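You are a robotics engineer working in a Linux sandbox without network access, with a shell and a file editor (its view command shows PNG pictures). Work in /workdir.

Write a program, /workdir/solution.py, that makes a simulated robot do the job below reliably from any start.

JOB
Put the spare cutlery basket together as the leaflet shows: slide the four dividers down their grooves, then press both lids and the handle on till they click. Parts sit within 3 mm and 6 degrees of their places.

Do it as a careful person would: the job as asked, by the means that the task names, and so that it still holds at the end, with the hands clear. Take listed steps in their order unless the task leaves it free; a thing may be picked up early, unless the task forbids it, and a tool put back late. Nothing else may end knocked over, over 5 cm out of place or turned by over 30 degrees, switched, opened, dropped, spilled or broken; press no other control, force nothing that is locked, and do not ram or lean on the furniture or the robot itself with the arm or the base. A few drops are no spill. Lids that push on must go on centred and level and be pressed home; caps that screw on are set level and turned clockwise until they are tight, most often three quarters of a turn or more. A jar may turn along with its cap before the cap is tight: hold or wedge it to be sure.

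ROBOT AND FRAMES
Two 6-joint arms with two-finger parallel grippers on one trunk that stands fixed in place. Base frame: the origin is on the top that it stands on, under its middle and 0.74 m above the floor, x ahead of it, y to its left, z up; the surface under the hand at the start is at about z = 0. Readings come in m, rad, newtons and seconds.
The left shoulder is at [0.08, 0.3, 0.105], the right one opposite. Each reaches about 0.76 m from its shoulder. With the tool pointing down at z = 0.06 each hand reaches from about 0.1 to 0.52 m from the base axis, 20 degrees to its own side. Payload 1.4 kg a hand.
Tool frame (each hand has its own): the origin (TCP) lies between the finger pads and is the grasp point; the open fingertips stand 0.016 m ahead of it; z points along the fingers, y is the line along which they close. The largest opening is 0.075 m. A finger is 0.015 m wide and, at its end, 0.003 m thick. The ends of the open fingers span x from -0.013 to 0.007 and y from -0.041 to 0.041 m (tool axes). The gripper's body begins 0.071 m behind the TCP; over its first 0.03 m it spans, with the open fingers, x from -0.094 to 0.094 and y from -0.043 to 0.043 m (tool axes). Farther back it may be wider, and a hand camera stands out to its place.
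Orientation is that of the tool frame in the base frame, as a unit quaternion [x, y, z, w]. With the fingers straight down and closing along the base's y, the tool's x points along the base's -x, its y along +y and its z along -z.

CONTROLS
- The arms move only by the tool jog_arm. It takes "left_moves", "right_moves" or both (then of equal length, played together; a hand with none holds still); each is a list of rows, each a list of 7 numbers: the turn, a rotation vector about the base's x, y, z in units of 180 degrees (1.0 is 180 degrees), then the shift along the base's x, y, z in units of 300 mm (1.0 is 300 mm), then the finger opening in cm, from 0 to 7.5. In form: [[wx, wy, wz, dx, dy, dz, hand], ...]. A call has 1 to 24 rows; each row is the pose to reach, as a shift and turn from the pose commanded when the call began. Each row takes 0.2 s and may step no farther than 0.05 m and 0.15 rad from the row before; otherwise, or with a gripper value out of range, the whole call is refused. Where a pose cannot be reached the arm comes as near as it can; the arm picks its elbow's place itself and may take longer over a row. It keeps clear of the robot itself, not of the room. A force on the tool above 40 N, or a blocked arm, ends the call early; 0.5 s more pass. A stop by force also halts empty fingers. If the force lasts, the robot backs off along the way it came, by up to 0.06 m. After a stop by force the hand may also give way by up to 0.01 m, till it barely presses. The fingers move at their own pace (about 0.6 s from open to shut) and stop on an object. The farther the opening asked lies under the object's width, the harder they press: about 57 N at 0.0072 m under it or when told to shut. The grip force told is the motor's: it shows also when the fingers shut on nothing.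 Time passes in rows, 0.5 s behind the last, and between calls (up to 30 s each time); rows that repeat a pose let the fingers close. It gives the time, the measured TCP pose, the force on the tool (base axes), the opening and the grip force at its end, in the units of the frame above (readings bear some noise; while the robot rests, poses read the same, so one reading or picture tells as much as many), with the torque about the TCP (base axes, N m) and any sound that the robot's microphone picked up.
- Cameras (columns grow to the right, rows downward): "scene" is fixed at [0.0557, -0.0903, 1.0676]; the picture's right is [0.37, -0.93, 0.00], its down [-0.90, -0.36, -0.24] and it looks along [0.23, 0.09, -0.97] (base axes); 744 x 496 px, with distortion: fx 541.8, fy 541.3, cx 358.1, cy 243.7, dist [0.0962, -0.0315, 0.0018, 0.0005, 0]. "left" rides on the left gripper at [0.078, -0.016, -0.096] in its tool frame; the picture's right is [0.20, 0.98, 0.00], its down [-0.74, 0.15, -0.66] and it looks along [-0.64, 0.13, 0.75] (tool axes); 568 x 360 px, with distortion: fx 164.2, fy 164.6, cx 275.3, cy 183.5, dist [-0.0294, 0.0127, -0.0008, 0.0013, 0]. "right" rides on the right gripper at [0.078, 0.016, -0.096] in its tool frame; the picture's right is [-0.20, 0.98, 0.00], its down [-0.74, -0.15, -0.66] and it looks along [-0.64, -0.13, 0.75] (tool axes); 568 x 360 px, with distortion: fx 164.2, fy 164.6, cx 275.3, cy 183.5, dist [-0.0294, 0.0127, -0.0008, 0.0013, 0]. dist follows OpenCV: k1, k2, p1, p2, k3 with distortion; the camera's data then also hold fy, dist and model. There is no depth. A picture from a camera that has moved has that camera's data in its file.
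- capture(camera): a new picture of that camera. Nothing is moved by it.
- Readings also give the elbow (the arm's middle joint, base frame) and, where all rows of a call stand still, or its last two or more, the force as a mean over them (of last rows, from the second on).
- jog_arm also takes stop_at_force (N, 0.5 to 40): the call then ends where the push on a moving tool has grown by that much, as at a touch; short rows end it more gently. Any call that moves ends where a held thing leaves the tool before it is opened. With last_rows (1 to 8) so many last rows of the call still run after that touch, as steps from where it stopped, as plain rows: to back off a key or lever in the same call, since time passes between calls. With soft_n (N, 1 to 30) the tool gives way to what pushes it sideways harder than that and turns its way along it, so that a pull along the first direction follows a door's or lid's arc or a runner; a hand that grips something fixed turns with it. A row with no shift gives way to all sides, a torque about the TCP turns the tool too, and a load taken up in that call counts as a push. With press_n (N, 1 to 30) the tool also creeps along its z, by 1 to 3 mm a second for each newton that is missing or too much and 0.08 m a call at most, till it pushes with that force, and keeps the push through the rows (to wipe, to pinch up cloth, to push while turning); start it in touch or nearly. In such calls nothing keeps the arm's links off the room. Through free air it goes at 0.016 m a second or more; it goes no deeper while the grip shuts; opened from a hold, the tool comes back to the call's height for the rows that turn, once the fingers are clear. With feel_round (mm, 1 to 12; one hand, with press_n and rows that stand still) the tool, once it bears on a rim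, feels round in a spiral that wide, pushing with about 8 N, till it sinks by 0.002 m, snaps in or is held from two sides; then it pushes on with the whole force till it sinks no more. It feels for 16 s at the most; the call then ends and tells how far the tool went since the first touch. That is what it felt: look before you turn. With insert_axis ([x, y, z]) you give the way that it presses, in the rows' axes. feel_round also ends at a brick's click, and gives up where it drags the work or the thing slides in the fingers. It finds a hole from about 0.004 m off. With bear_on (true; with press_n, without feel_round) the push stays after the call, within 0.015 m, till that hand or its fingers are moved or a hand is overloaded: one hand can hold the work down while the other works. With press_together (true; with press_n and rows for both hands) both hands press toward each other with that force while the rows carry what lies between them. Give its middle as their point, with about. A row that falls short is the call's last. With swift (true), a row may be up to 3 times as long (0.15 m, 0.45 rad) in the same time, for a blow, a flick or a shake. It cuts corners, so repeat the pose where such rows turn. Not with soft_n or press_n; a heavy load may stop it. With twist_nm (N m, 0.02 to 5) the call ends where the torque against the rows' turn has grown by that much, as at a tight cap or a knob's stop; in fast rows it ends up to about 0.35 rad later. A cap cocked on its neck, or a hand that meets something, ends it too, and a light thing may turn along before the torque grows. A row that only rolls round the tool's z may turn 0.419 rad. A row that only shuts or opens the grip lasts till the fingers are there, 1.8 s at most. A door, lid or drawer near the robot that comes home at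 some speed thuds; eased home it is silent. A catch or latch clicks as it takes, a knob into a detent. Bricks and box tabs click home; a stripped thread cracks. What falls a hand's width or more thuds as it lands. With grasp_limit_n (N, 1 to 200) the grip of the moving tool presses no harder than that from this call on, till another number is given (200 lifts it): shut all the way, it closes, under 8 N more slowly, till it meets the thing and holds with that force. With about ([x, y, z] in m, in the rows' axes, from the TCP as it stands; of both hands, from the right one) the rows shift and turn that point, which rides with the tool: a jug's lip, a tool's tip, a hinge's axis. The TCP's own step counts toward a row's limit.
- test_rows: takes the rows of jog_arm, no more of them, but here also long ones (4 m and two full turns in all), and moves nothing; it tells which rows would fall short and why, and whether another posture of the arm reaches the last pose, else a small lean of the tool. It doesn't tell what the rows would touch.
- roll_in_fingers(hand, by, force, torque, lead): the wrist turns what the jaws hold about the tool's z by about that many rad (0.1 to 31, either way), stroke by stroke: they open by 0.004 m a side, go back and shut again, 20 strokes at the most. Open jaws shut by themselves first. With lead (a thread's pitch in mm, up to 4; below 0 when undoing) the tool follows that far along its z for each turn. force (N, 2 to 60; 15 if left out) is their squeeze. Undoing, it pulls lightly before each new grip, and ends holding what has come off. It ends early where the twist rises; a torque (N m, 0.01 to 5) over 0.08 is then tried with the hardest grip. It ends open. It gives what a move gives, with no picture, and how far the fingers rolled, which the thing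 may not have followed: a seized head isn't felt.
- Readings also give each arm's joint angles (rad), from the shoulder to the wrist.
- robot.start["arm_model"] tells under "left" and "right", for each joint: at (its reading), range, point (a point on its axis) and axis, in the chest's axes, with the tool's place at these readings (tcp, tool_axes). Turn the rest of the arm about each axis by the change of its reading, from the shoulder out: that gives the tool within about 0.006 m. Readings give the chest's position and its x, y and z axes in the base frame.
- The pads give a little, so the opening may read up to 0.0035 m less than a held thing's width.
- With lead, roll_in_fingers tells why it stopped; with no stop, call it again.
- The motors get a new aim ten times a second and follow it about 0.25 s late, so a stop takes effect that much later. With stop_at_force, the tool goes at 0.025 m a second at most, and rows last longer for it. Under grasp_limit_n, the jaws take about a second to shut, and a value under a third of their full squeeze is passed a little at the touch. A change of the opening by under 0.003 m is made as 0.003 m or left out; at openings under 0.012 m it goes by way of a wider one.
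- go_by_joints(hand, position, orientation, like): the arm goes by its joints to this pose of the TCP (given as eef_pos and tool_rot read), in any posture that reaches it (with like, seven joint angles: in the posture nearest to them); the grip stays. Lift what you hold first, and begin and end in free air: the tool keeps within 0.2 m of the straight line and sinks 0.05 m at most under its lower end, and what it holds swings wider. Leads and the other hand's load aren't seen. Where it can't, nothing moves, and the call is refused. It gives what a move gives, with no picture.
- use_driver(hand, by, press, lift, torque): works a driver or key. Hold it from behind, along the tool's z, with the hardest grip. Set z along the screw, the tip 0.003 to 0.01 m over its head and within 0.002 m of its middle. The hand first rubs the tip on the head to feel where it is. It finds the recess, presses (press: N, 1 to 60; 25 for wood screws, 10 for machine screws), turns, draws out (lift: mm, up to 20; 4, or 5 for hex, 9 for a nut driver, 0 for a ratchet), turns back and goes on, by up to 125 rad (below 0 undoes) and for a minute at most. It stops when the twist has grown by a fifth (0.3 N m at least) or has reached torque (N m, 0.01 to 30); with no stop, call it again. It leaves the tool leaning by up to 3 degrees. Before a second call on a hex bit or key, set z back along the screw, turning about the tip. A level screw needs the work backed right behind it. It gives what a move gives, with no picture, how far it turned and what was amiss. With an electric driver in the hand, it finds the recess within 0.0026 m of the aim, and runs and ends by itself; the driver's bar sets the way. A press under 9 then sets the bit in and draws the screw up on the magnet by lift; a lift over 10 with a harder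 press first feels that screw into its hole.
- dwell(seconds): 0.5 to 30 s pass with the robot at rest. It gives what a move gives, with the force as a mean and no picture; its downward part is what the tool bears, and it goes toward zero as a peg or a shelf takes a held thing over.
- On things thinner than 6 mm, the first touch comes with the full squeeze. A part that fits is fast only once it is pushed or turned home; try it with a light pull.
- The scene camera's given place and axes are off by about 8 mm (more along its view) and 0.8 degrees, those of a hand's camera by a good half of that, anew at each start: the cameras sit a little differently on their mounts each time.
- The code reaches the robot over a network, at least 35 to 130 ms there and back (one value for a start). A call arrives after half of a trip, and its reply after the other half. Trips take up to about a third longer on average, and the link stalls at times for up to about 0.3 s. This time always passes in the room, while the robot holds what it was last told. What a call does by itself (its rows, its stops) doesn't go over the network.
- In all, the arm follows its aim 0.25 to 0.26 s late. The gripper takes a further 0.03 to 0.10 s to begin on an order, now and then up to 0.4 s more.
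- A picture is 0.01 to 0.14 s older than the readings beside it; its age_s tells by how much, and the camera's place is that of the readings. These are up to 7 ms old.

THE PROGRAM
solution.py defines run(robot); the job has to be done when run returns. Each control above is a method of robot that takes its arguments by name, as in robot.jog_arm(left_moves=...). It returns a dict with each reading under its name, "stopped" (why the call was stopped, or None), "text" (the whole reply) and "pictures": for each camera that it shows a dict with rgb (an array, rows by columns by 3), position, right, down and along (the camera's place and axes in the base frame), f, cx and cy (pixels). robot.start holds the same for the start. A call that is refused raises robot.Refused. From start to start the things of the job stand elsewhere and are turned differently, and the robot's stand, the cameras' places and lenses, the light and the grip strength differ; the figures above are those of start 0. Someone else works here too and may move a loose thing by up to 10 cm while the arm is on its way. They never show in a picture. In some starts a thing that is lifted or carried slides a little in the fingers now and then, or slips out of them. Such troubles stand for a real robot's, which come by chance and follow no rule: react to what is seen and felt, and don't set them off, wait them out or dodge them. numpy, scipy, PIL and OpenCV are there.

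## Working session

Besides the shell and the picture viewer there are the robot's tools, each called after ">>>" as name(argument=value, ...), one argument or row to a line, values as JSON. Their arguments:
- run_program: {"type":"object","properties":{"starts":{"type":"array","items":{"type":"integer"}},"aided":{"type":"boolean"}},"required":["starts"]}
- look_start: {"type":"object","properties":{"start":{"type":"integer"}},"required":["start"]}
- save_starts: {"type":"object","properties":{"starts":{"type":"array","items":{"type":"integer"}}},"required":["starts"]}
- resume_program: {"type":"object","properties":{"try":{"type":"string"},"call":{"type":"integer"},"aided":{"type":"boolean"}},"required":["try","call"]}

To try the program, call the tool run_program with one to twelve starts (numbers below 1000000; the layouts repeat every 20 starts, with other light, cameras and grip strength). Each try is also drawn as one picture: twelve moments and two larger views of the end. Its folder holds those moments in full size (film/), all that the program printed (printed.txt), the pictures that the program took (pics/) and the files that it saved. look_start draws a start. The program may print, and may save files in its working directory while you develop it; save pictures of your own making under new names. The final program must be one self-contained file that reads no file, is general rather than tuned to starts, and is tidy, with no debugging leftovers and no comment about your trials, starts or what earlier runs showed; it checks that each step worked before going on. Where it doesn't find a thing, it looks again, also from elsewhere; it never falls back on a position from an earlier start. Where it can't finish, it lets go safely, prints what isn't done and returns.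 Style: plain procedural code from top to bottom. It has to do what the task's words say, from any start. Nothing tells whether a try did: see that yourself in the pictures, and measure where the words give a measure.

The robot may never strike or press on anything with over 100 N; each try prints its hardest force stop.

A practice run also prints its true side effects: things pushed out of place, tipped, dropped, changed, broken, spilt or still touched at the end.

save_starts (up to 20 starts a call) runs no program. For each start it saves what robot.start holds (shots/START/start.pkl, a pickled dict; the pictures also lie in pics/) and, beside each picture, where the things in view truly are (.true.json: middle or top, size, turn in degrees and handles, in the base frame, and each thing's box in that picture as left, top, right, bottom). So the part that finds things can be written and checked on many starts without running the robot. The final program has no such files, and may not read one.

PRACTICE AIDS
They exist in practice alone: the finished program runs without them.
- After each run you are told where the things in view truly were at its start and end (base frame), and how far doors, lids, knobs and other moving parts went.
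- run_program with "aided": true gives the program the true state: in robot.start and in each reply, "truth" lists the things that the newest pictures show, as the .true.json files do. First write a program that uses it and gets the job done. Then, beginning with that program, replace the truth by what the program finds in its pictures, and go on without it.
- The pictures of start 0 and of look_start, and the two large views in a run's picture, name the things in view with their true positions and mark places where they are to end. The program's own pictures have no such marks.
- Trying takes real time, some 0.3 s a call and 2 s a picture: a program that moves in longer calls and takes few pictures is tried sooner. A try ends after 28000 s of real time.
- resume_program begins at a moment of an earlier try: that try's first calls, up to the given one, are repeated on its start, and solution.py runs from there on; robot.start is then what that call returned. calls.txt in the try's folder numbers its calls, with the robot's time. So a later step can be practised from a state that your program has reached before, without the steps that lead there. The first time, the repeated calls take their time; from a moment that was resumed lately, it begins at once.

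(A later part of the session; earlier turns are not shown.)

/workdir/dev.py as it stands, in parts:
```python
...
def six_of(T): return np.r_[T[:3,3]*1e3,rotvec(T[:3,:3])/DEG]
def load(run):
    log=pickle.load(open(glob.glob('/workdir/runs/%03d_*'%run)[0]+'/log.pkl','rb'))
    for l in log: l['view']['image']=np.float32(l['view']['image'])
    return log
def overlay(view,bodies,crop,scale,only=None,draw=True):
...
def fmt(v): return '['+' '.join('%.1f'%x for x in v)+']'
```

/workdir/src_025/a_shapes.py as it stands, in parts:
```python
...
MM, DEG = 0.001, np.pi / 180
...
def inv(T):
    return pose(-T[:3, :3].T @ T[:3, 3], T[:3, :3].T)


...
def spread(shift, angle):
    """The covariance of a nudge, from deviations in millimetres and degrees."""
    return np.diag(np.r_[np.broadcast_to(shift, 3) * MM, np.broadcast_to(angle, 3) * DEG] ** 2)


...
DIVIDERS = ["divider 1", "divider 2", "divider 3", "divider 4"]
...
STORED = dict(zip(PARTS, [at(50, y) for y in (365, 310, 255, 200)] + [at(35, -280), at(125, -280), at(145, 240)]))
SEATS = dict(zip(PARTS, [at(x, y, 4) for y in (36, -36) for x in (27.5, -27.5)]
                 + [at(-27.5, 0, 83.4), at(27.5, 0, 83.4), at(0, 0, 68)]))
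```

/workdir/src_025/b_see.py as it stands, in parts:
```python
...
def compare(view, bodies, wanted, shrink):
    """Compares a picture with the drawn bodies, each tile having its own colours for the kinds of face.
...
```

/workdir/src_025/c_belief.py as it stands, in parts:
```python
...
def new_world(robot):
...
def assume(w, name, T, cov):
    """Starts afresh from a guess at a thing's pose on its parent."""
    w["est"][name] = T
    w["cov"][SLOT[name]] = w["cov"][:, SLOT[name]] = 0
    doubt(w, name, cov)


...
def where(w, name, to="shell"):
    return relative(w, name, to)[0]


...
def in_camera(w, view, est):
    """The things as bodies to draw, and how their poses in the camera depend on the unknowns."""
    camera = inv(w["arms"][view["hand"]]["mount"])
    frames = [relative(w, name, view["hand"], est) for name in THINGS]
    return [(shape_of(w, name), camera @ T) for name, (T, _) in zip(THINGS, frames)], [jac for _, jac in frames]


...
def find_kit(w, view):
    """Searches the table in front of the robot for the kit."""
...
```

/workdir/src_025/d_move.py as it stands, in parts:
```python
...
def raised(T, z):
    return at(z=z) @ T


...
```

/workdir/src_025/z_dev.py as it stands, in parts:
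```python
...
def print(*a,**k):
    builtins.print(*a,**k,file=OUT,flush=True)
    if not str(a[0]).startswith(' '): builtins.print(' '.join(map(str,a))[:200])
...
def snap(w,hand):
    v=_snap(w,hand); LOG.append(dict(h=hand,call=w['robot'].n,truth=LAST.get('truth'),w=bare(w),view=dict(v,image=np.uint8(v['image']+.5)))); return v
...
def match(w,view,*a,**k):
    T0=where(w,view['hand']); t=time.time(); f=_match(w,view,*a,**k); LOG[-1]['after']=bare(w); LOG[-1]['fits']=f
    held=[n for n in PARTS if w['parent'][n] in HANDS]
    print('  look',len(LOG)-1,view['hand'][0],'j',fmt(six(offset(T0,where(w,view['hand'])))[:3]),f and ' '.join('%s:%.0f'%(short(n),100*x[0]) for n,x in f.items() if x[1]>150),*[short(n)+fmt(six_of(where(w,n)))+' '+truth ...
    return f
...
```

```bash
cd /workdir && cat > replay.py <<'EOF'
exec(open('dev.py').read()); exec(open('src/e_job.py').read())
import json
class Fake:
    def __init__(s,run,start): s.start=pickle.load(open('shots/%d/start.pkl'%start,'rb')); s.dir='runs/%s_start%d/pics/'%(run,start)
    def capture(s,camera):
        p=json.load(open(s.dir+s.name+'.json')); p['rgb']=cv2.imread(s.dir+s.name+'.png')[...,::-1].copy()
        return dict(pictures={camera:p},text='')
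def shot(w,name,gap):
    hand=name[4:]; w['robot'].name=name; w['reading']=dict(w['reading'],**{hand+'_finger_gap':gap*MM}); return snap(w,hand)
def show(w,f): print(' ',f and ' '.join('%s:%.0f'%(n[0]+n[-1],100*x[0]) for n,x in f.items() if x[1]>150))
def bare(w): return copy.deepcopy({k:v for k,v in w.items() if k not in('robot','reading')}|dict(reading={k:v for k,v in w['reading'].items() if k not in('pictures',)}))
EOF
cat > t22.py <<'EOF'
exec(open('replay.py').read())
w=new_world(Fake('025',703))
print(find_kit(w,shot(w,'007_left',75))); show(w,match(w,shot(w,'008_right',75)))
for n in ('017','019','022'): show(w,match(w,shot(w,n+'_left',66)))
w['lost'].add('divider 1')
for n in ('028','031','034','036','058','065'): show(w,match(w,shot(w,n+'_left',48.5)))
w['lost'].clear(); S=[]
for n,g in (('071',60),('076',0),('078',0),('083',30),('088',0),('090',0),('095',30)):
    assume(w,'divider 1',SEATS['divider 1'],spread((0.5,0.5,2),0.5))
    v=shot(w,n+'_left',g); f=match(w,v); show(w,f); print(n,fmt(six_of(where(w,'divider 1'))))
    S.append((bare(w),v))
    b,_=in_camera(w,v,w['est']); out=[]
    for z in range(-4,26,2):
        b[2]=(b[2][0],b[0][1]@raised(SEATS['divider 1'],z)); out.append(round(100*compare(v,b,[2],1)[2][2]))
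    print('   z -4..24',out)
pickle.dump(S,open('S703.pkl','wb'))
ims=[]
for w,v in S[:1]+S[3:4]:
    b,_=in_camera(w,v,w['est']); b[2]=(b[2][0],b[0][1]@SEATS['divider 1'])
    ims.append(np.hstack([overlay(v,b,(230,55,330,160),5,[2],d) for d in (False,True)]))
cv2.imwrite('v/a.png',np.vstack(ims)[...,::-1])
EOF
python t22.py
```

```text
True
   tried 0.84 -> 0.83  sl:83 bd:83 d4:79 l1:81 l2:85 he:93
   tried 0.79 -> 0.74  sl:72 bd:67 d1:78 d2:91 d3:78 d4:68 l2:70 he:81
   tried 0.78 -> 0.72  sl:74 bd:63 d1:74 d2:87 d3:78 d4:81 l2:85 he:83
   tried 0.71 0.78 -> 0.64  sl:70 bd:51 d1:71 d2:79 d3:82 d4:90 l2:83 he:76
   tried 0.72 0.72 0.64 0.47 0.37 -> 0.56  None
   tried 0.73 0.74 0.60 0.44 -> 0.63  sl:52 bd:71 d3:40 d4:62 l2:70 he:79
   tried 0.64 0.64 0.51 0.48 -> 0.72  sl:73 bd:85 l1:53 l2:36 he:70
   tried 0.73 0.73 0.72 0.50 0.48 -> 0.73  sl:74 bd:84 l1:65 l2:52 he:77
   tried 0.73 0.73 -> 0.74  sl:74 bd:84 l1:70 l2:53 he:75
   tried 0.74 0.74 0.47 0.40 -> 0.73  sl:73 bd:78 l1:73 l2:65 he:70
   tried 0.81 -> 0.81  sl:81 bd:81 d1:85 l1:86 l2:87 he:73
071 [27.1 35.8 3.7 -0.3 -0.1 -0.1]
   z -4..24 [36, 65, 79, 53, 59, 61, 36, 35, 54, 46, 30, 45, 39, 34, 49]
   tried 0.81 -> 0.79  sl:81 bd:73 d1:81 he:69
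076 [27.2 35.7 3.2 -0.1 -0.1 0.2]
   z -4..24 [36, 65, 78, 53, 56, 56, 31, 42, 50, 40, 31, 47, 38, 35, 51]
   tried 0.79 -> 0.78  sl:79 bd:75 d1:78 he:70
078 [27.3 35.4 3.0 -0.1 -0.0 0.2]
   z -4..24 [38, 56, 78, 50, 53, 53, 36, 31, 45, 42, 29, 39, 38, 31, 47]
   tried 0.79 -> 0.78  sl:79 bd:79 d1:66 l1:81 l2:83 he:74
083 [27.2 35.7 7.4 0.8 0.1 0.1]
   z -4..24 [33, 71, 79, 53, 59, 60, 26, 32, 42, 36, 37, 45, 34, 29, 52]
   tried 0.81 -> 0.80  sl:80 bd:73 d1:86 he:71
088 [27.3 35.8 3.4 -0.0 -0.1 -0.1]
   z -4..24 [39, 65, 83, 58, 59, 65, 37, 39, 54, 43, 29, 48, 42, 33, 52]
   tried 0.81 -> 0.79  sl:80 bd:72 d1:82 he:70
090 [27.5 35.6 3.2 -0.1 -0.1 0.1]
   z -4..24 [32, 63, 80, 49, 58, 58, 35, 36, 50, 39, 31, 45, 36, 31, 46]
   tried 0.80 -> 0.78  sl:79 bd:80 d1:63 l1:81 l2:81 he:75
095 [27.1 35.7 7.3 0.8 -0.0 0.1]
   z -4..24 [32, 70, 80, 53, 61, 62, 30, 32, 46, 39, 37, 45, 35, 36, 53]
```

View /workdir/v/a.png

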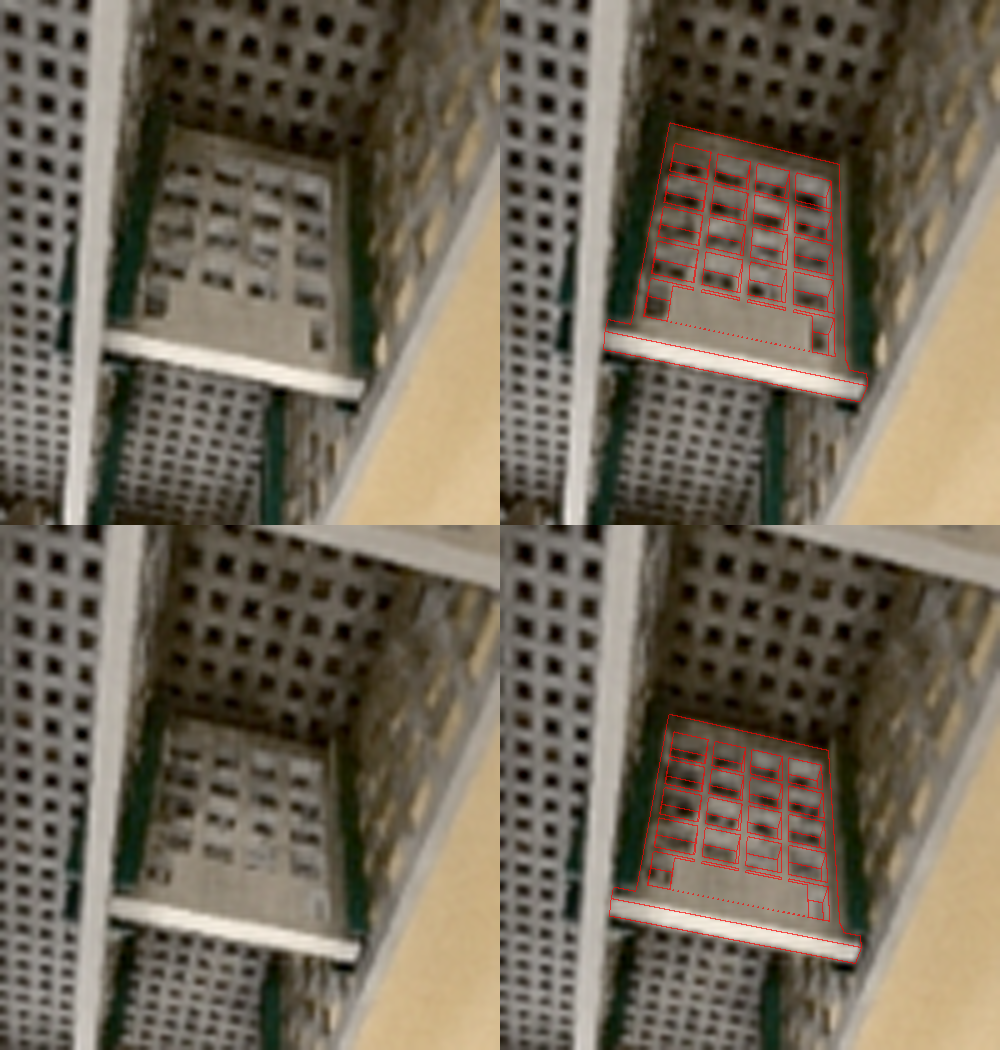

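```bash
cd /workdir && cat > t23.py <<'EOF'
exec(open('replay.py').read())
w=new_world(Fake('025',707))
print(find_kit(w,shot(w,'007_left',75))); show(w,match(w,shot(w,'008_right',75)))
print(fmt(six_of(w['est']['shell'])),[fmt(six_of(inv(STORED[n])@where(w,n))) for n in DIVIDERS])
S=[]
for n,g in (('017',66),('022',75),('026',75),('031',66)):
    v=shot(w,n+'_left',g); S.append((bare(w),v)); f=match(w,v); show(w,f); print(n,[fmt(six_of(inv(STORED[n])@where(w,n))) for n in DIVIDERS]); S[-1]+=(bare(w),)
pickle.dump(S,open('S707.pkl','wb'))
ims=[]
for _,v,w in S[:1]:
    b,_=in_camera(w,v,w['est'])
    ims+=[overlay(v,b,(60,0,500,300),2,None,d) for d in (False,True)]
cv2.imwrite('v/a.png',np.vstack(ims)[...,::-1])
EOF
python t23.py
```

```text
True
   tried 0.78 -> 0.78  sl:78 bd:81 d2:56 d3:76 d4:89 l2:79 he:95
[241.6 -116.0 22.0 0.0 -0.0 1.2] ['[2.7 -0.6 0.0 1.8 -0.1 0.0]', '[0.7 -0.1 0.0 1.9 0.3 0.2]', '[-0.2 0.2 0.1 1.1 0.0 0.2]', '[0.0 -0.2 0.0 -0.8 -0.2 -0.0]']
   tried 0.78 -> 0.67  sl:73 bd:55 d1:71 d2:75 d3:72 d4:73 l2:68 he:80
017 ['[1.5 -1.3 0.0 1.2 0.2 0.4]', '[0.9 -0.3 -0.0 1.7 0.2 0.2]', '[-0.0 0.2 0.0 1.1 0.2 0.2]', '[0.1 -0.2 0.0 -0.8 -0.2 -0.1]']
   tried 0.82 -> 0.74  sl:71 bd:76 d1:78 d2:78 d3:59 d4:61 he:89
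022 ['[1.4 -1.2 0.0 1.2 0.1 0.4]', '[0.9 -0.4 -0.0 1.6 0.1 0.2]', '[0.0 0.2 0.0 1.1 0.2 0.2]', '[0.2 -0.2 0.0 -0.9 -0.2 -0.1]']
   tried 0.81 -> 0.82  sl:83 bd:83 d1:80 d2:62 d3:73 d4:73 l1:89 l2:88 he:88
026 ['[1.5 -1.3 0.0 1.1 0.1 0.5]', '[1.0 -0.4 -0.0 1.6 0.2 0.2]', '[0.1 0.2 0.0 0.6 0.1 0.4]', '[0.4 -0.2 0.0 -0.7 -0.3 -0.2]']
   tried 0.78 -> 0.69  sl:71 bd:56 d1:84 d2:79 d3:51 d4:83 l2:75 he:79
031 ['[1.4 -1.7 0.0 0.6 0.1 0.5]', '[1.1 -0.4 0.0 1.5 0.0 0.2]', '[0.2 0.2 0.0 0.6 0.1 0.4]', '[0.4 -0.1 0.0 -0.7 -0.3 -0.2]']
```

View /workdir/v/a.png

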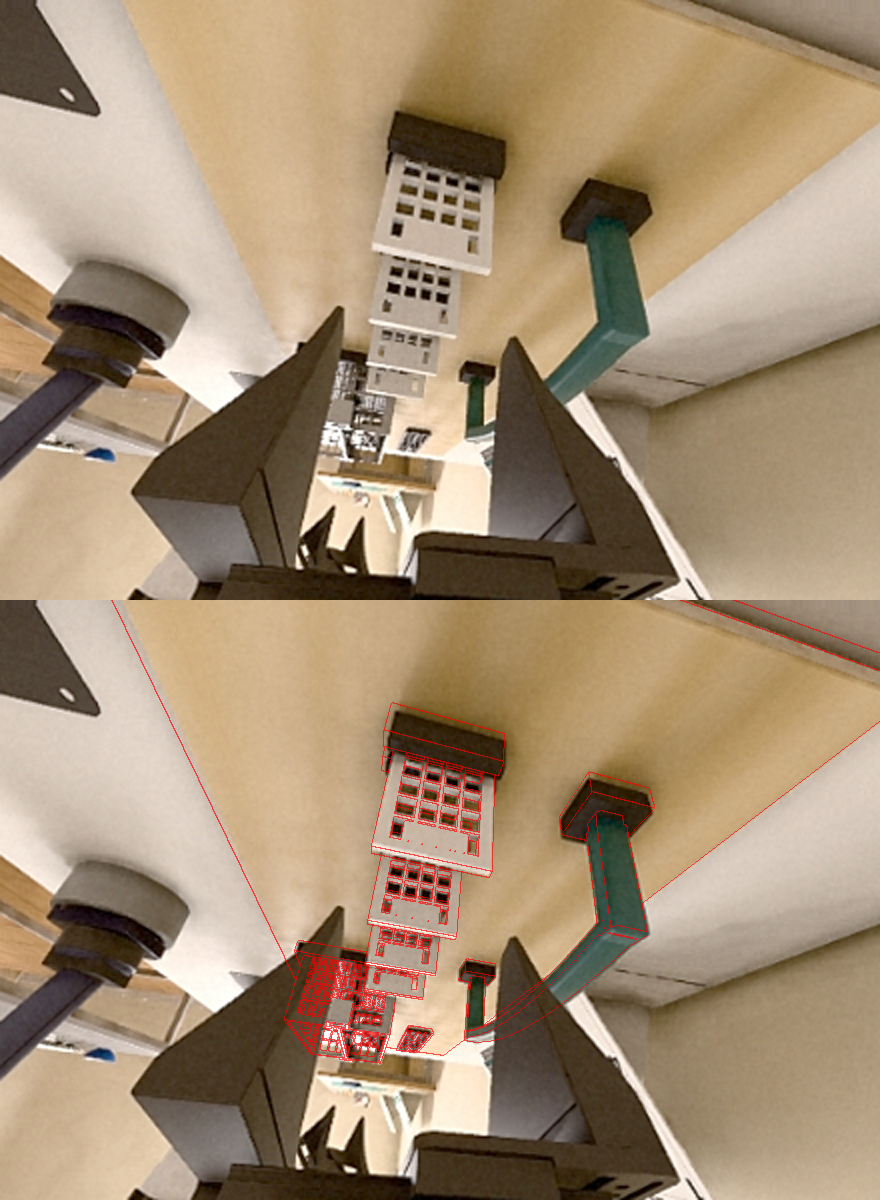

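```bash
cd /workdir && ls && wc -l src/*.py solution.py && cat final.sh build.sh
```

```text
F1.pkl
F2.pkl
F3.pkl
S703.pkl
S707.pkl
T0.pkl
T1.pkl
T2.pkl
T3.pkl
T4.pkl
T5.pkl
T6.pkl
T7.pkl
basin.py
body.py
build.sh
camutil.py
dev.py
devlib.py
drops.pkl
final.sh
final_021.py
final_025.py
fing0.py
fing1.py
fing2.py
fing3.py
fing4.py
fit0.py
fit1.py
fit2.py
fit3.py
fitp.py
fr.py
inhand.py
kin.py
lint.py
log.txt
mkdrops.py
mkset.py
models.py
o2.txt
o3.txt
ov.py
ov2.py
ov3.py
pairs.pkl
pairs2.pkl
pfit.py
pics
pics.py
pnp0.py
prof.py
reach.py
rect1.py
rect2.py
replay.py
runs
set1.pkl
sh2.py
sheet.py
shots
solution.py
src
src_012
src_016
src_017
src_020
src_021
src_025
start0
stats.py
stats2.py
t1.py
t10.py
t11.py
t12.py
t13.py
t14.py
t15.py
t16.py
t17.py
t18.py
t19.py
t2.py
t20.py
t21.py
t22.py
t23.py
t3.py
t4.py
t5.py
t6.py
t7.py
t8.py
t9.py
tint.py
tmount.py
toff.py
v
vis.py
w1.pkl
zoom.py
   188 src/a_shapes.py
   365 src/b_see.py
   345 src/c_belief.py
   159 src/d_move.py
    79 src/e_exp.py
   404 src/e_job.py
    26 src/y_drop.py
    23 src/y_entry.py
    31 src/y_move.py
    55 src/z_dev.py
  1446 solution.py
  3121 total
#!/bin/sh
cd /workdir/src && cat a_shapes.py b_see.py c_belief.py d_move.py e_job.py | grep -v '#DEV$' > ../solution.py
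#!/bin/sh
cd /workdir/src && cat a_shapes.py b_see.py c_belief.py d_move.py "$@" > ../solution.py
```

```bash
cd /workdir && cat src/c_belief.py
```

```text
# ---------------------------------------------------------------- the arms

JOINTS = [0, 1, 3, 4, 5, 6]


def read_tool(reading, hand):
    return pose(reading[hand + "_eef_pos"], Rotation.from_quat(reading[hand + "_tool_rot"]).as_matrix())


def new_arm(start, hand):
    model, chest = start["arm_model"][hand], np.array(start["chest position"])
    axes = np.array(model["axis"])[JOINTS]
    view, tool = straighten(start["pictures"][hand]), read_tool(start, hand)
    arm = dict(zero=np.array(model["at"])[JOINTS], range=np.array(model["range"])[JOINTS],
               points=np.array(model["point"])[JOINTS] + chest, axes=axes / np.linalg.norm(axes, axis=1)[:, None],
               tool=pose(model["tcp"] + chest, turn(rotvec(np.array(model["tool_axes"]).T))),
               command=tool, bias=np.zeros(6), opening=1000 * start[hand + "_finger_gap"],
               read_mount=inv(tool) @ view["read"])
    arm["mount"] = find_mount([(view, arm["opening"])], arm["read_mount"])
    arm["q"] = arm["q_seen"] = joints_for(arm, tool, arm["zero"])[0]
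    return arm


def forward(arm, q):
    """The tool's pose at these joint angles, and its nudge per radian of each joint."""
    T, axes, points = np.eye(4), [], []
    for axis, point, R in zip(arm["axes"], arm["points"], turn(arm["axes"] * (q - arm["zero"])[:, None])):
        axes.append(T[:3, :3] @ axis)
        points.append(apply(T, point))
        T = T @ pose(point - R @ point, R)
    T = T @ arm["tool"]
    return T, np.hstack([np.cross(axes, T[:3, 3] - points) @ T[:3, :3], axes @ T[:3, :3]]).T


def joints_for(arm, goal, q):
    """Joint angles for a tool pose, and how far they keep from their limits."""
    for _ in range(40):
        T, jac = forward(arm, q)
        miss = offset(T, goal)
        if np.abs(miss).max() < 1e-5:
            q = (q + np.pi) % (2 * np.pi) - np.pi
            return q, np.minimum(q - arm["range"][:, 0], arm["range"][:, 1] - q).min()
        step = np.linalg.solve(jac.T @ jac + 1e-6 * np.eye(6), jac.T @ miss)
        q = q + step * min(1, 0.4 / np.abs(step).max())
    return q, -1


def nearest_joints(arm, goal, q):
    """Joint angles within their limits for a tool pose; where that can't be had, the tool leans."""
    lo, hi = (arm["range"] + [0.03, -0.03]).T
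    weights, q = np.array([1, 1, 1, 0.02, 0.02, 0.02]), np.clip(q, lo, hi)
    for _ in range(30):
        T, jac = forward(arm, q)
        jac, miss, free = jac * weights[:, None], offset(T, goal) * weights, np.ones(6)
        for _ in range(2):
            step = np.linalg.solve((jac * free).T @ (jac * free) + 1e-6 * np.eye(6), (jac * free).T @ miss)
            free *= ~((q <= lo) & (step < 0) | (q >= hi) & (step > 0))
        q = np.clip(q + step * min(1, 0.3 / np.abs(step).max()), lo, hi)
        if np.abs(step).max() < 1e-4:
            break
    return q


# ---------------------------------------------------------------- what the robot believes (a Kalman filter)
# The unknowns: each arm's joint errors, the shell's pose in the base frame, and the pose of the board
# and of each part on its parent, which is the shell or the hand that holds it.

THINGS = ["shell", "board"] + PARTS
SLOT = {name: slice(6 * k, 6 * k + 6) for k, name in enumerate([*HANDS] + THINGS)}
SIZE = 6 * len(SLOT)
GOOD, CLEAR, SURE = 0.6, 0.73, 0.84


def new_world(robot):
    w = dict(robot=robot, reading=robot.start, arms={hand: new_arm(robot.start, hand) for hand in HANDS},
             est={**STORED, "board": at(), "shell": at(280, 0, 22), **dict.fromkeys(HANDS, np.zeros(6))},
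             parent=dict.fromkeys(THINGS[1:], "shell"), cov=np.zeros((SIZE, SIZE)), lost=set(), hold=None,
             snaps=0)
    for hand in HANDS:
        doubt(w, hand, np.eye(6) * (2.2 * DEG) ** 2)
    doubt(w, "shell", spread((0, 0, 1), (0.2, 0.2, 0)))
    doubt(w, "board", spread((0.4, 0.4, 0.05), (0.02, 0.02, 0.1)))
    for name in PARTS:
        doubt(w, name, spread((1, 0.5, 0.1), (0.5, 0.5, 0.5)))
    return w


def doubt(w, name, cov):
    w["cov"][SLOT[name], SLOT[name]] += cov


def assume(w, name, T, cov):
    """Starts afresh from a guess at a thing's pose on its parent."""
    w["est"][name] = T
    w["cov"][SLOT[name]] = w["cov"][:, SLOT[name]] = 0
    doubt(w, name, cov)


def shifted(est, dx):
    return {name: x + dx[SLOT[name]] if name in HANDS else nudge(x, dx[SLOT[name]]) for name, x in est.items()}


def frame(w, name, est=None):
    """The pose of a thing or a tool in the base frame, and how it depends on the unknowns."""
    est = est or w["est"]
    jac = np.zeros((6, SIZE))
    if name in HANDS:
        T, jac[:, SLOT[name]] = forward(w["arms"][name], w["arms"][name]["q"] + est[name])
        return T, jac
    T, jac[:, SLOT[name]] = est[name], np.eye(6)
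    if name == "shell":
        return T, jac
    above, above_jac = frame(w, w["parent"][name], est)
    return above @ T, jac + adjoint(inv(T)) @ above_jac


def relative(w, name, to, est=None):
    (A, jac_a), (B, jac_b) = frame(w, to, est), frame(w, name, est)
    T = inv(A) @ B
    return T, jac_b - adjoint(inv(T)) @ jac_a


def where(w, name, to="shell"):
    return relative(w, name, to)[0]


def drift(w):
    """Joint errors change with the posture, and a carried part may shift in the fingers."""
    for hand, arm in w["arms"].items():
        way = np.linalg.norm(arm["q"] - arm["q_seen"])
        arm["q_seen"] = arm["q"]
        if way > 1e-3:
            doubt(w, hand, np.eye(6) * (min(0.08 + 1.2 * way, 0.8) * DEG) ** 2)
            for name in PARTS:
                if w["parent"][name] == hand:
                    doubt(w, name, spread(0.4, 0.6))


def hand_over(w, name, parent, cov):
    """From now on the part rides on another parent."""
    drift(w)
    change = np.eye(SIZE)
    w["est"][name], change[SLOT[name]] = relative(w, name, parent)
    w["parent"][name], w["cov"] = parent, change @ w["cov"] @ change.T
    doubt(w, name, cov)


def shape_of(w, name):
    if name in w["lost"]:
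        return []
    on_board = name in LIDS and w["parent"][name] == "shell" and abs(w["est"][name][2, 3]) < 4 * MM
    return SHAPES[name] + LID_SHADOW * int(on_board)


def in_camera(w, view, est):
    """The things as bodies to draw, and how their poses in the camera depend on the unknowns."""
    camera = inv(w["arms"][view["hand"]]["mount"])
    frames = [relative(w, name, view["hand"], est) for name in THINGS]
    return [(shape_of(w, name), camera @ T) for name, (T, _) in zip(THINGS, frames)], [jac for _, jac in frames]


def listen(w, reply):
    w["snaps"] += sum(line.count("snap") + line.count("click") for line in reply["text"].split("\n") if "heard" in line)


def snap(w, hand):
    """A new picture, with the two hands masked out."""
    reply, arm = w["robot"].capture(camera=hand), w["arms"][hand]
    view = straighten(reply["pictures"][hand])
    listen(w, reply)
    view["hand"] = hand
    arm["q"] = joints_for(arm, view["read"] @ inv(arm["read_mount"]), arm["q"])[0]
    drift(w)
    for other in HANDS:
        body = hand_shape(1000 * w["reading"][other + "_finger_gap"]), inv(arm["mount"]) @ where(w, other, hand)
        covered = np.uint8(render(*ray_grid(view), [body])[0])
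        view["valid"] &= cv2.dilate(covered, np.ones((5, 5) if other == hand else (9, 9), np.uint8)) == 0
    return view


def rough(w, view, names, shrink, dx):
    """Moves the estimate to where a random search finds these things. Gives the new shift and the score."""
    bodies, jacs = in_camera(w, view, shifted(w["est"], dx))
    wanted = [THINGS.index(name) for name in names]
    jac = jacs[wanted[0]]
    cov = jac @ w["cov"] @ jac.T + spread(0.2, 0.1)
    d, score = hunt(view, bodies, wanted, 1.5 * cov, shrink)
    return dx + w["cov"] @ jac.T @ np.linalg.solve(cov, d), score


def fine(w, view, names, levels, dx):
    """Fits the things to the picture, starting from the shift dx. Gives the shift, its covariance and the fits."""
    for count, shrink in enumerate(levels):
        bodies, jacs = in_camera(w, view, shifted(w["est"], dx))
        found = compare(view, bodies, [THINGS.index(name) for name in names], shrink)
        H, g, fits = np.zeros((SIZE, SIZE)), np.zeros(SIZE), dict.fromkeys(names, (0, 0))
        for n, (own_H, own_g, agreement, amount) in found.items():
            fits[THINGS[n]] = agreement, amount
            if amount > 150 and agreement > 0.55 * count / len(levels):
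                soften = 0.05 * np.linalg.inv(np.eye(6) + 0.05 * own_H @ spread(0.1 * shrink, 0.05 * shrink))
                H += jacs[n].T @ soften @ own_H @ jacs[n]
                g += jacs[n].T @ soften @ own_g * 1.4
        cov = np.linalg.solve(np.eye(SIZE) + w["cov"] @ H, w["cov"])
        dx = cov @ (g + H @ dx)
    return dx, (cov + cov.T) / 2, fits


def accept(w, dx, cov):
    w["est"], w["cov"] = shifted(w["est"], dx), cov


def agreement_of(fits, names):
    agreement, amount = np.array([fits.get(name, (0, 0)) for name in names]).T
    return agreement @ amount / (amount.sum() + 50)


def resting(w):
    return [name for name in THINGS if name not in w["lost"] and w["parent"].get(name) not in HANDS]


def find_kit(w, view):
    """Searches the table in front of the robot for the kit."""
    known, tried = (w["est"]["shell"], w["cov"].copy()), []
    doubt(w, "shell", spread((45, 45, 0), (0, 0, 12)))
    for x in (200, 280, 360):
        for y in range(-240, 241, 80):
            w["est"]["shell"] = at(x, y, 22)
            dx, score = rough(w, view, resting(w), 4, np.zeros(SIZE))
            tried.append((score, w["est"]["shell"], dx))
    for _, w["est"]["shell"], dx in sorted(tried, key=lambda t: -t[0])[:4]:
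        dx = rough(w, view, resting(w), 3, dx)[0]
        dx, cov, fits = fine(w, view, resting(w), (4, 4, 2, 2, 2, 1, 1, 1), dx)
        if agreement_of(fits, ["shell"]) > GOOD + 0.05:
            accept(w, dx, cov)
            return True
    w["est"]["shell"], w["cov"] = known
    return False


def in_sight(w, view, name):
    """How unsure a thing's pose in this camera is."""
    jac = relative(w, name, view["hand"])[1]
    return jac, jac @ w["cov"] @ jac.T + spread(0.2, 0.1)


def kit_agreement(w, fits):
    """How well the things at rest fit, leaving out one part that plainly isn't there."""
    names = resting(w)
    astray = [name for name in names if name in PARTS and fits[name][0] < 0.4]
    return max(agreement_of(fits, [name for name in names if name != out]) for out in [None] + astray)


def match(w, view):
    """Brings the belief in line with a picture. Tells how well each thing fits, or None if the kit isn't there."""
    names = [name for name in THINGS if name not in w["lost"]]
    jac, cov = in_sight(w, view, "shell")
    sure, tried = np.trace(cov[3:, 3:]) < (0.7 * DEG) ** 2, []
    # The lattices look alike a bar further on, so a middling fit is weighed against other beginnings.
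    for start in ["as is"] * int(sure) + ["coarse search", "search", 15, -15]:
        dx = np.zeros(SIZE)
        if start == "coarse search":
            doubt(w, view["hand"], np.eye(6) * (0.4 * sure * DEG) ** 2)
            jac, cov = in_sight(w, view, "shell")
            dx = fine(w, view, resting(w), (4, 4, 4), rough(w, view, resting(w), 4, dx)[0])[0]
        elif start == "search":
            dx = rough(w, view, resting(w), 3, dx)[0]
        elif start != "as is":
            aside = w["cov"] @ jac.T @ np.linalg.solve(cov, [0, start * MM, 0, 0, 0, 0])
            dx = max(tried, key=lambda t: t[0])[1] + aside
        dx, _, fits = fine(w, view, names, (2, 2), dx)
        tried.append((kit_agreement(w, fits) - 0.001 * jac @ dx @ np.linalg.solve(cov, jac @ dx), dx))
        if tried[-1][0] > CLEAR + 0.05 * (not sure):
            break
    dx, cov, fits = fine(w, view, names, (1, 1, 1), max(tried, key=lambda t: t[0])[1])
    print('   tried', ' '.join('%.2f' % t[0] for t in tried), '-> %.2f' % kit_agreement(w, fits), end='') #DEV
    if kit_agreement(w, fits) < GOOD:
        doubt(w, view["hand"], np.eye(6) * (0.4 * DEG) ** 2)
        return None
    accept(w, dx, cov)
    return fits


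def refit(w, view, name, quality, unsure, cov):
    """Searches for a part, with more doubt about one unknown. Keeps what fits plainly better; gives the quality."""
    before, tried = w["cov"].copy(), []
    doubt(w, unsure, cov)
    for shrink in (3, 2):
        dx = rough(w, view, [name], shrink, np.zeros(SIZE))[0]
        dx, after, fits = fine(w, view, [name], (2, 2, 2, 1, 1, 1), dx)
        tried.append((fits[name][0] * (fits[name][1] > 150), dx, after))
        print('   refit', name, unsure, '%.2f -> %.2f/%d' % (quality, *fits[name]), fmt(six(dx[SLOT[name]]))) #DEV
        if tried[-1][0] > SURE:
            break
    best, dx, after = max(tried, key=lambda t: t[0])
    if best > max(GOOD + 0.05, quality + 0.06):
        accept(w, dx, after)
        return best
    w["cov"] = before
    return quality


def evidence(w, views, name):
    """How much of what looks like a part it covers in these views, and with how many pixels."""
    covers = []
    for view in views:
        bodies = [(SHAPES[other], inv(view["camera"]) @ where(w, other)) for other in resting(w)]
        mine = render(*ray_grid(view), bodies)[2] == resting(w).index(name)
        covers.append(view["like"][mine & view["valid"]])
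    print('   evidence', *['%.0f/%d' % (c.sum(), len(c)) for c in covers], end='') #DEV
    return np.concatenate(covers).sum(), sum(map(len, covers))


def guesses_near(name, T):
    """A rough pose with its doubt and, if it is nearly flat on the board, the flat pose too."""
    up, middle = T[2, :3], CORNERS[name].mean(0)
    axis = np.round(0.55 * up)
    flat = T @ pose(middle) @ pose(-middle @ turn(np.cross(up, axis)), turn(np.cross(axis, up)))
    height = apply(flat, CORNERS[name])[:, 2].min()
    if axis @ up < 0.96 or abs(height) > 12 * MM:
        return [(T, spread(3, 4))]
    return [(T, spread(3, 4)), (pose((0, 0, -height)) @ flat, spread(2.5 - 2.2 * abs(axis), 0.3 + 2 * abs(axis)))]


def search(w, views, name, place):
    """Searches pictures for a lost part near a place. True if the last of them plainly shows it."""
    grid = np.arange(-0.6, 0.6, 0.002, np.float32) / 8
    depth = render(grid, grid, [(SHAPES[other], at(z=8000, roll=180) @ where(w, other)) for other in resting(w)])[1]
    heights = cv2.dilate(np.maximum(8 - depth, -0.022), np.ones((7, 7), np.uint8))
    known, found = (w["est"], w["cov"]), []
    w["lost"].remove(name)
    guesses = [guess for T in silhouettes(views, SHAPES[name], heights, place) for guess in guesses_near(name, T)]
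    for T, cov in guesses + [(STORED[name], spread(1, 2)), (SEATS[name], spread(1, 1))]:
        w["est"], w["cov"] = known[0].copy(), known[1].copy()
        assume(w, name, T, cov)
        quality = refit(w, views[-1], name, 0, name, 0)
        total, pixels = evidence(w, views, name)
        print('   guess', fmt(six_of(T)), '%.2f' % quality, fmt(six_of(w["est"][name]))) #DEV
        RES.append((quality, total, pixels, w["est"][name], T)) #DEV
        if quality and total / (pixels + 300) > 0.36 * (0.9 - quality):
            found.append((total * quality, w["est"], w["cov"]))
    _, w["est"], w["cov"] = max(found + [(0, *known)], key=lambda t: t[0])
    if not found:
        w["lost"].add(name)
    return bool(found)
```

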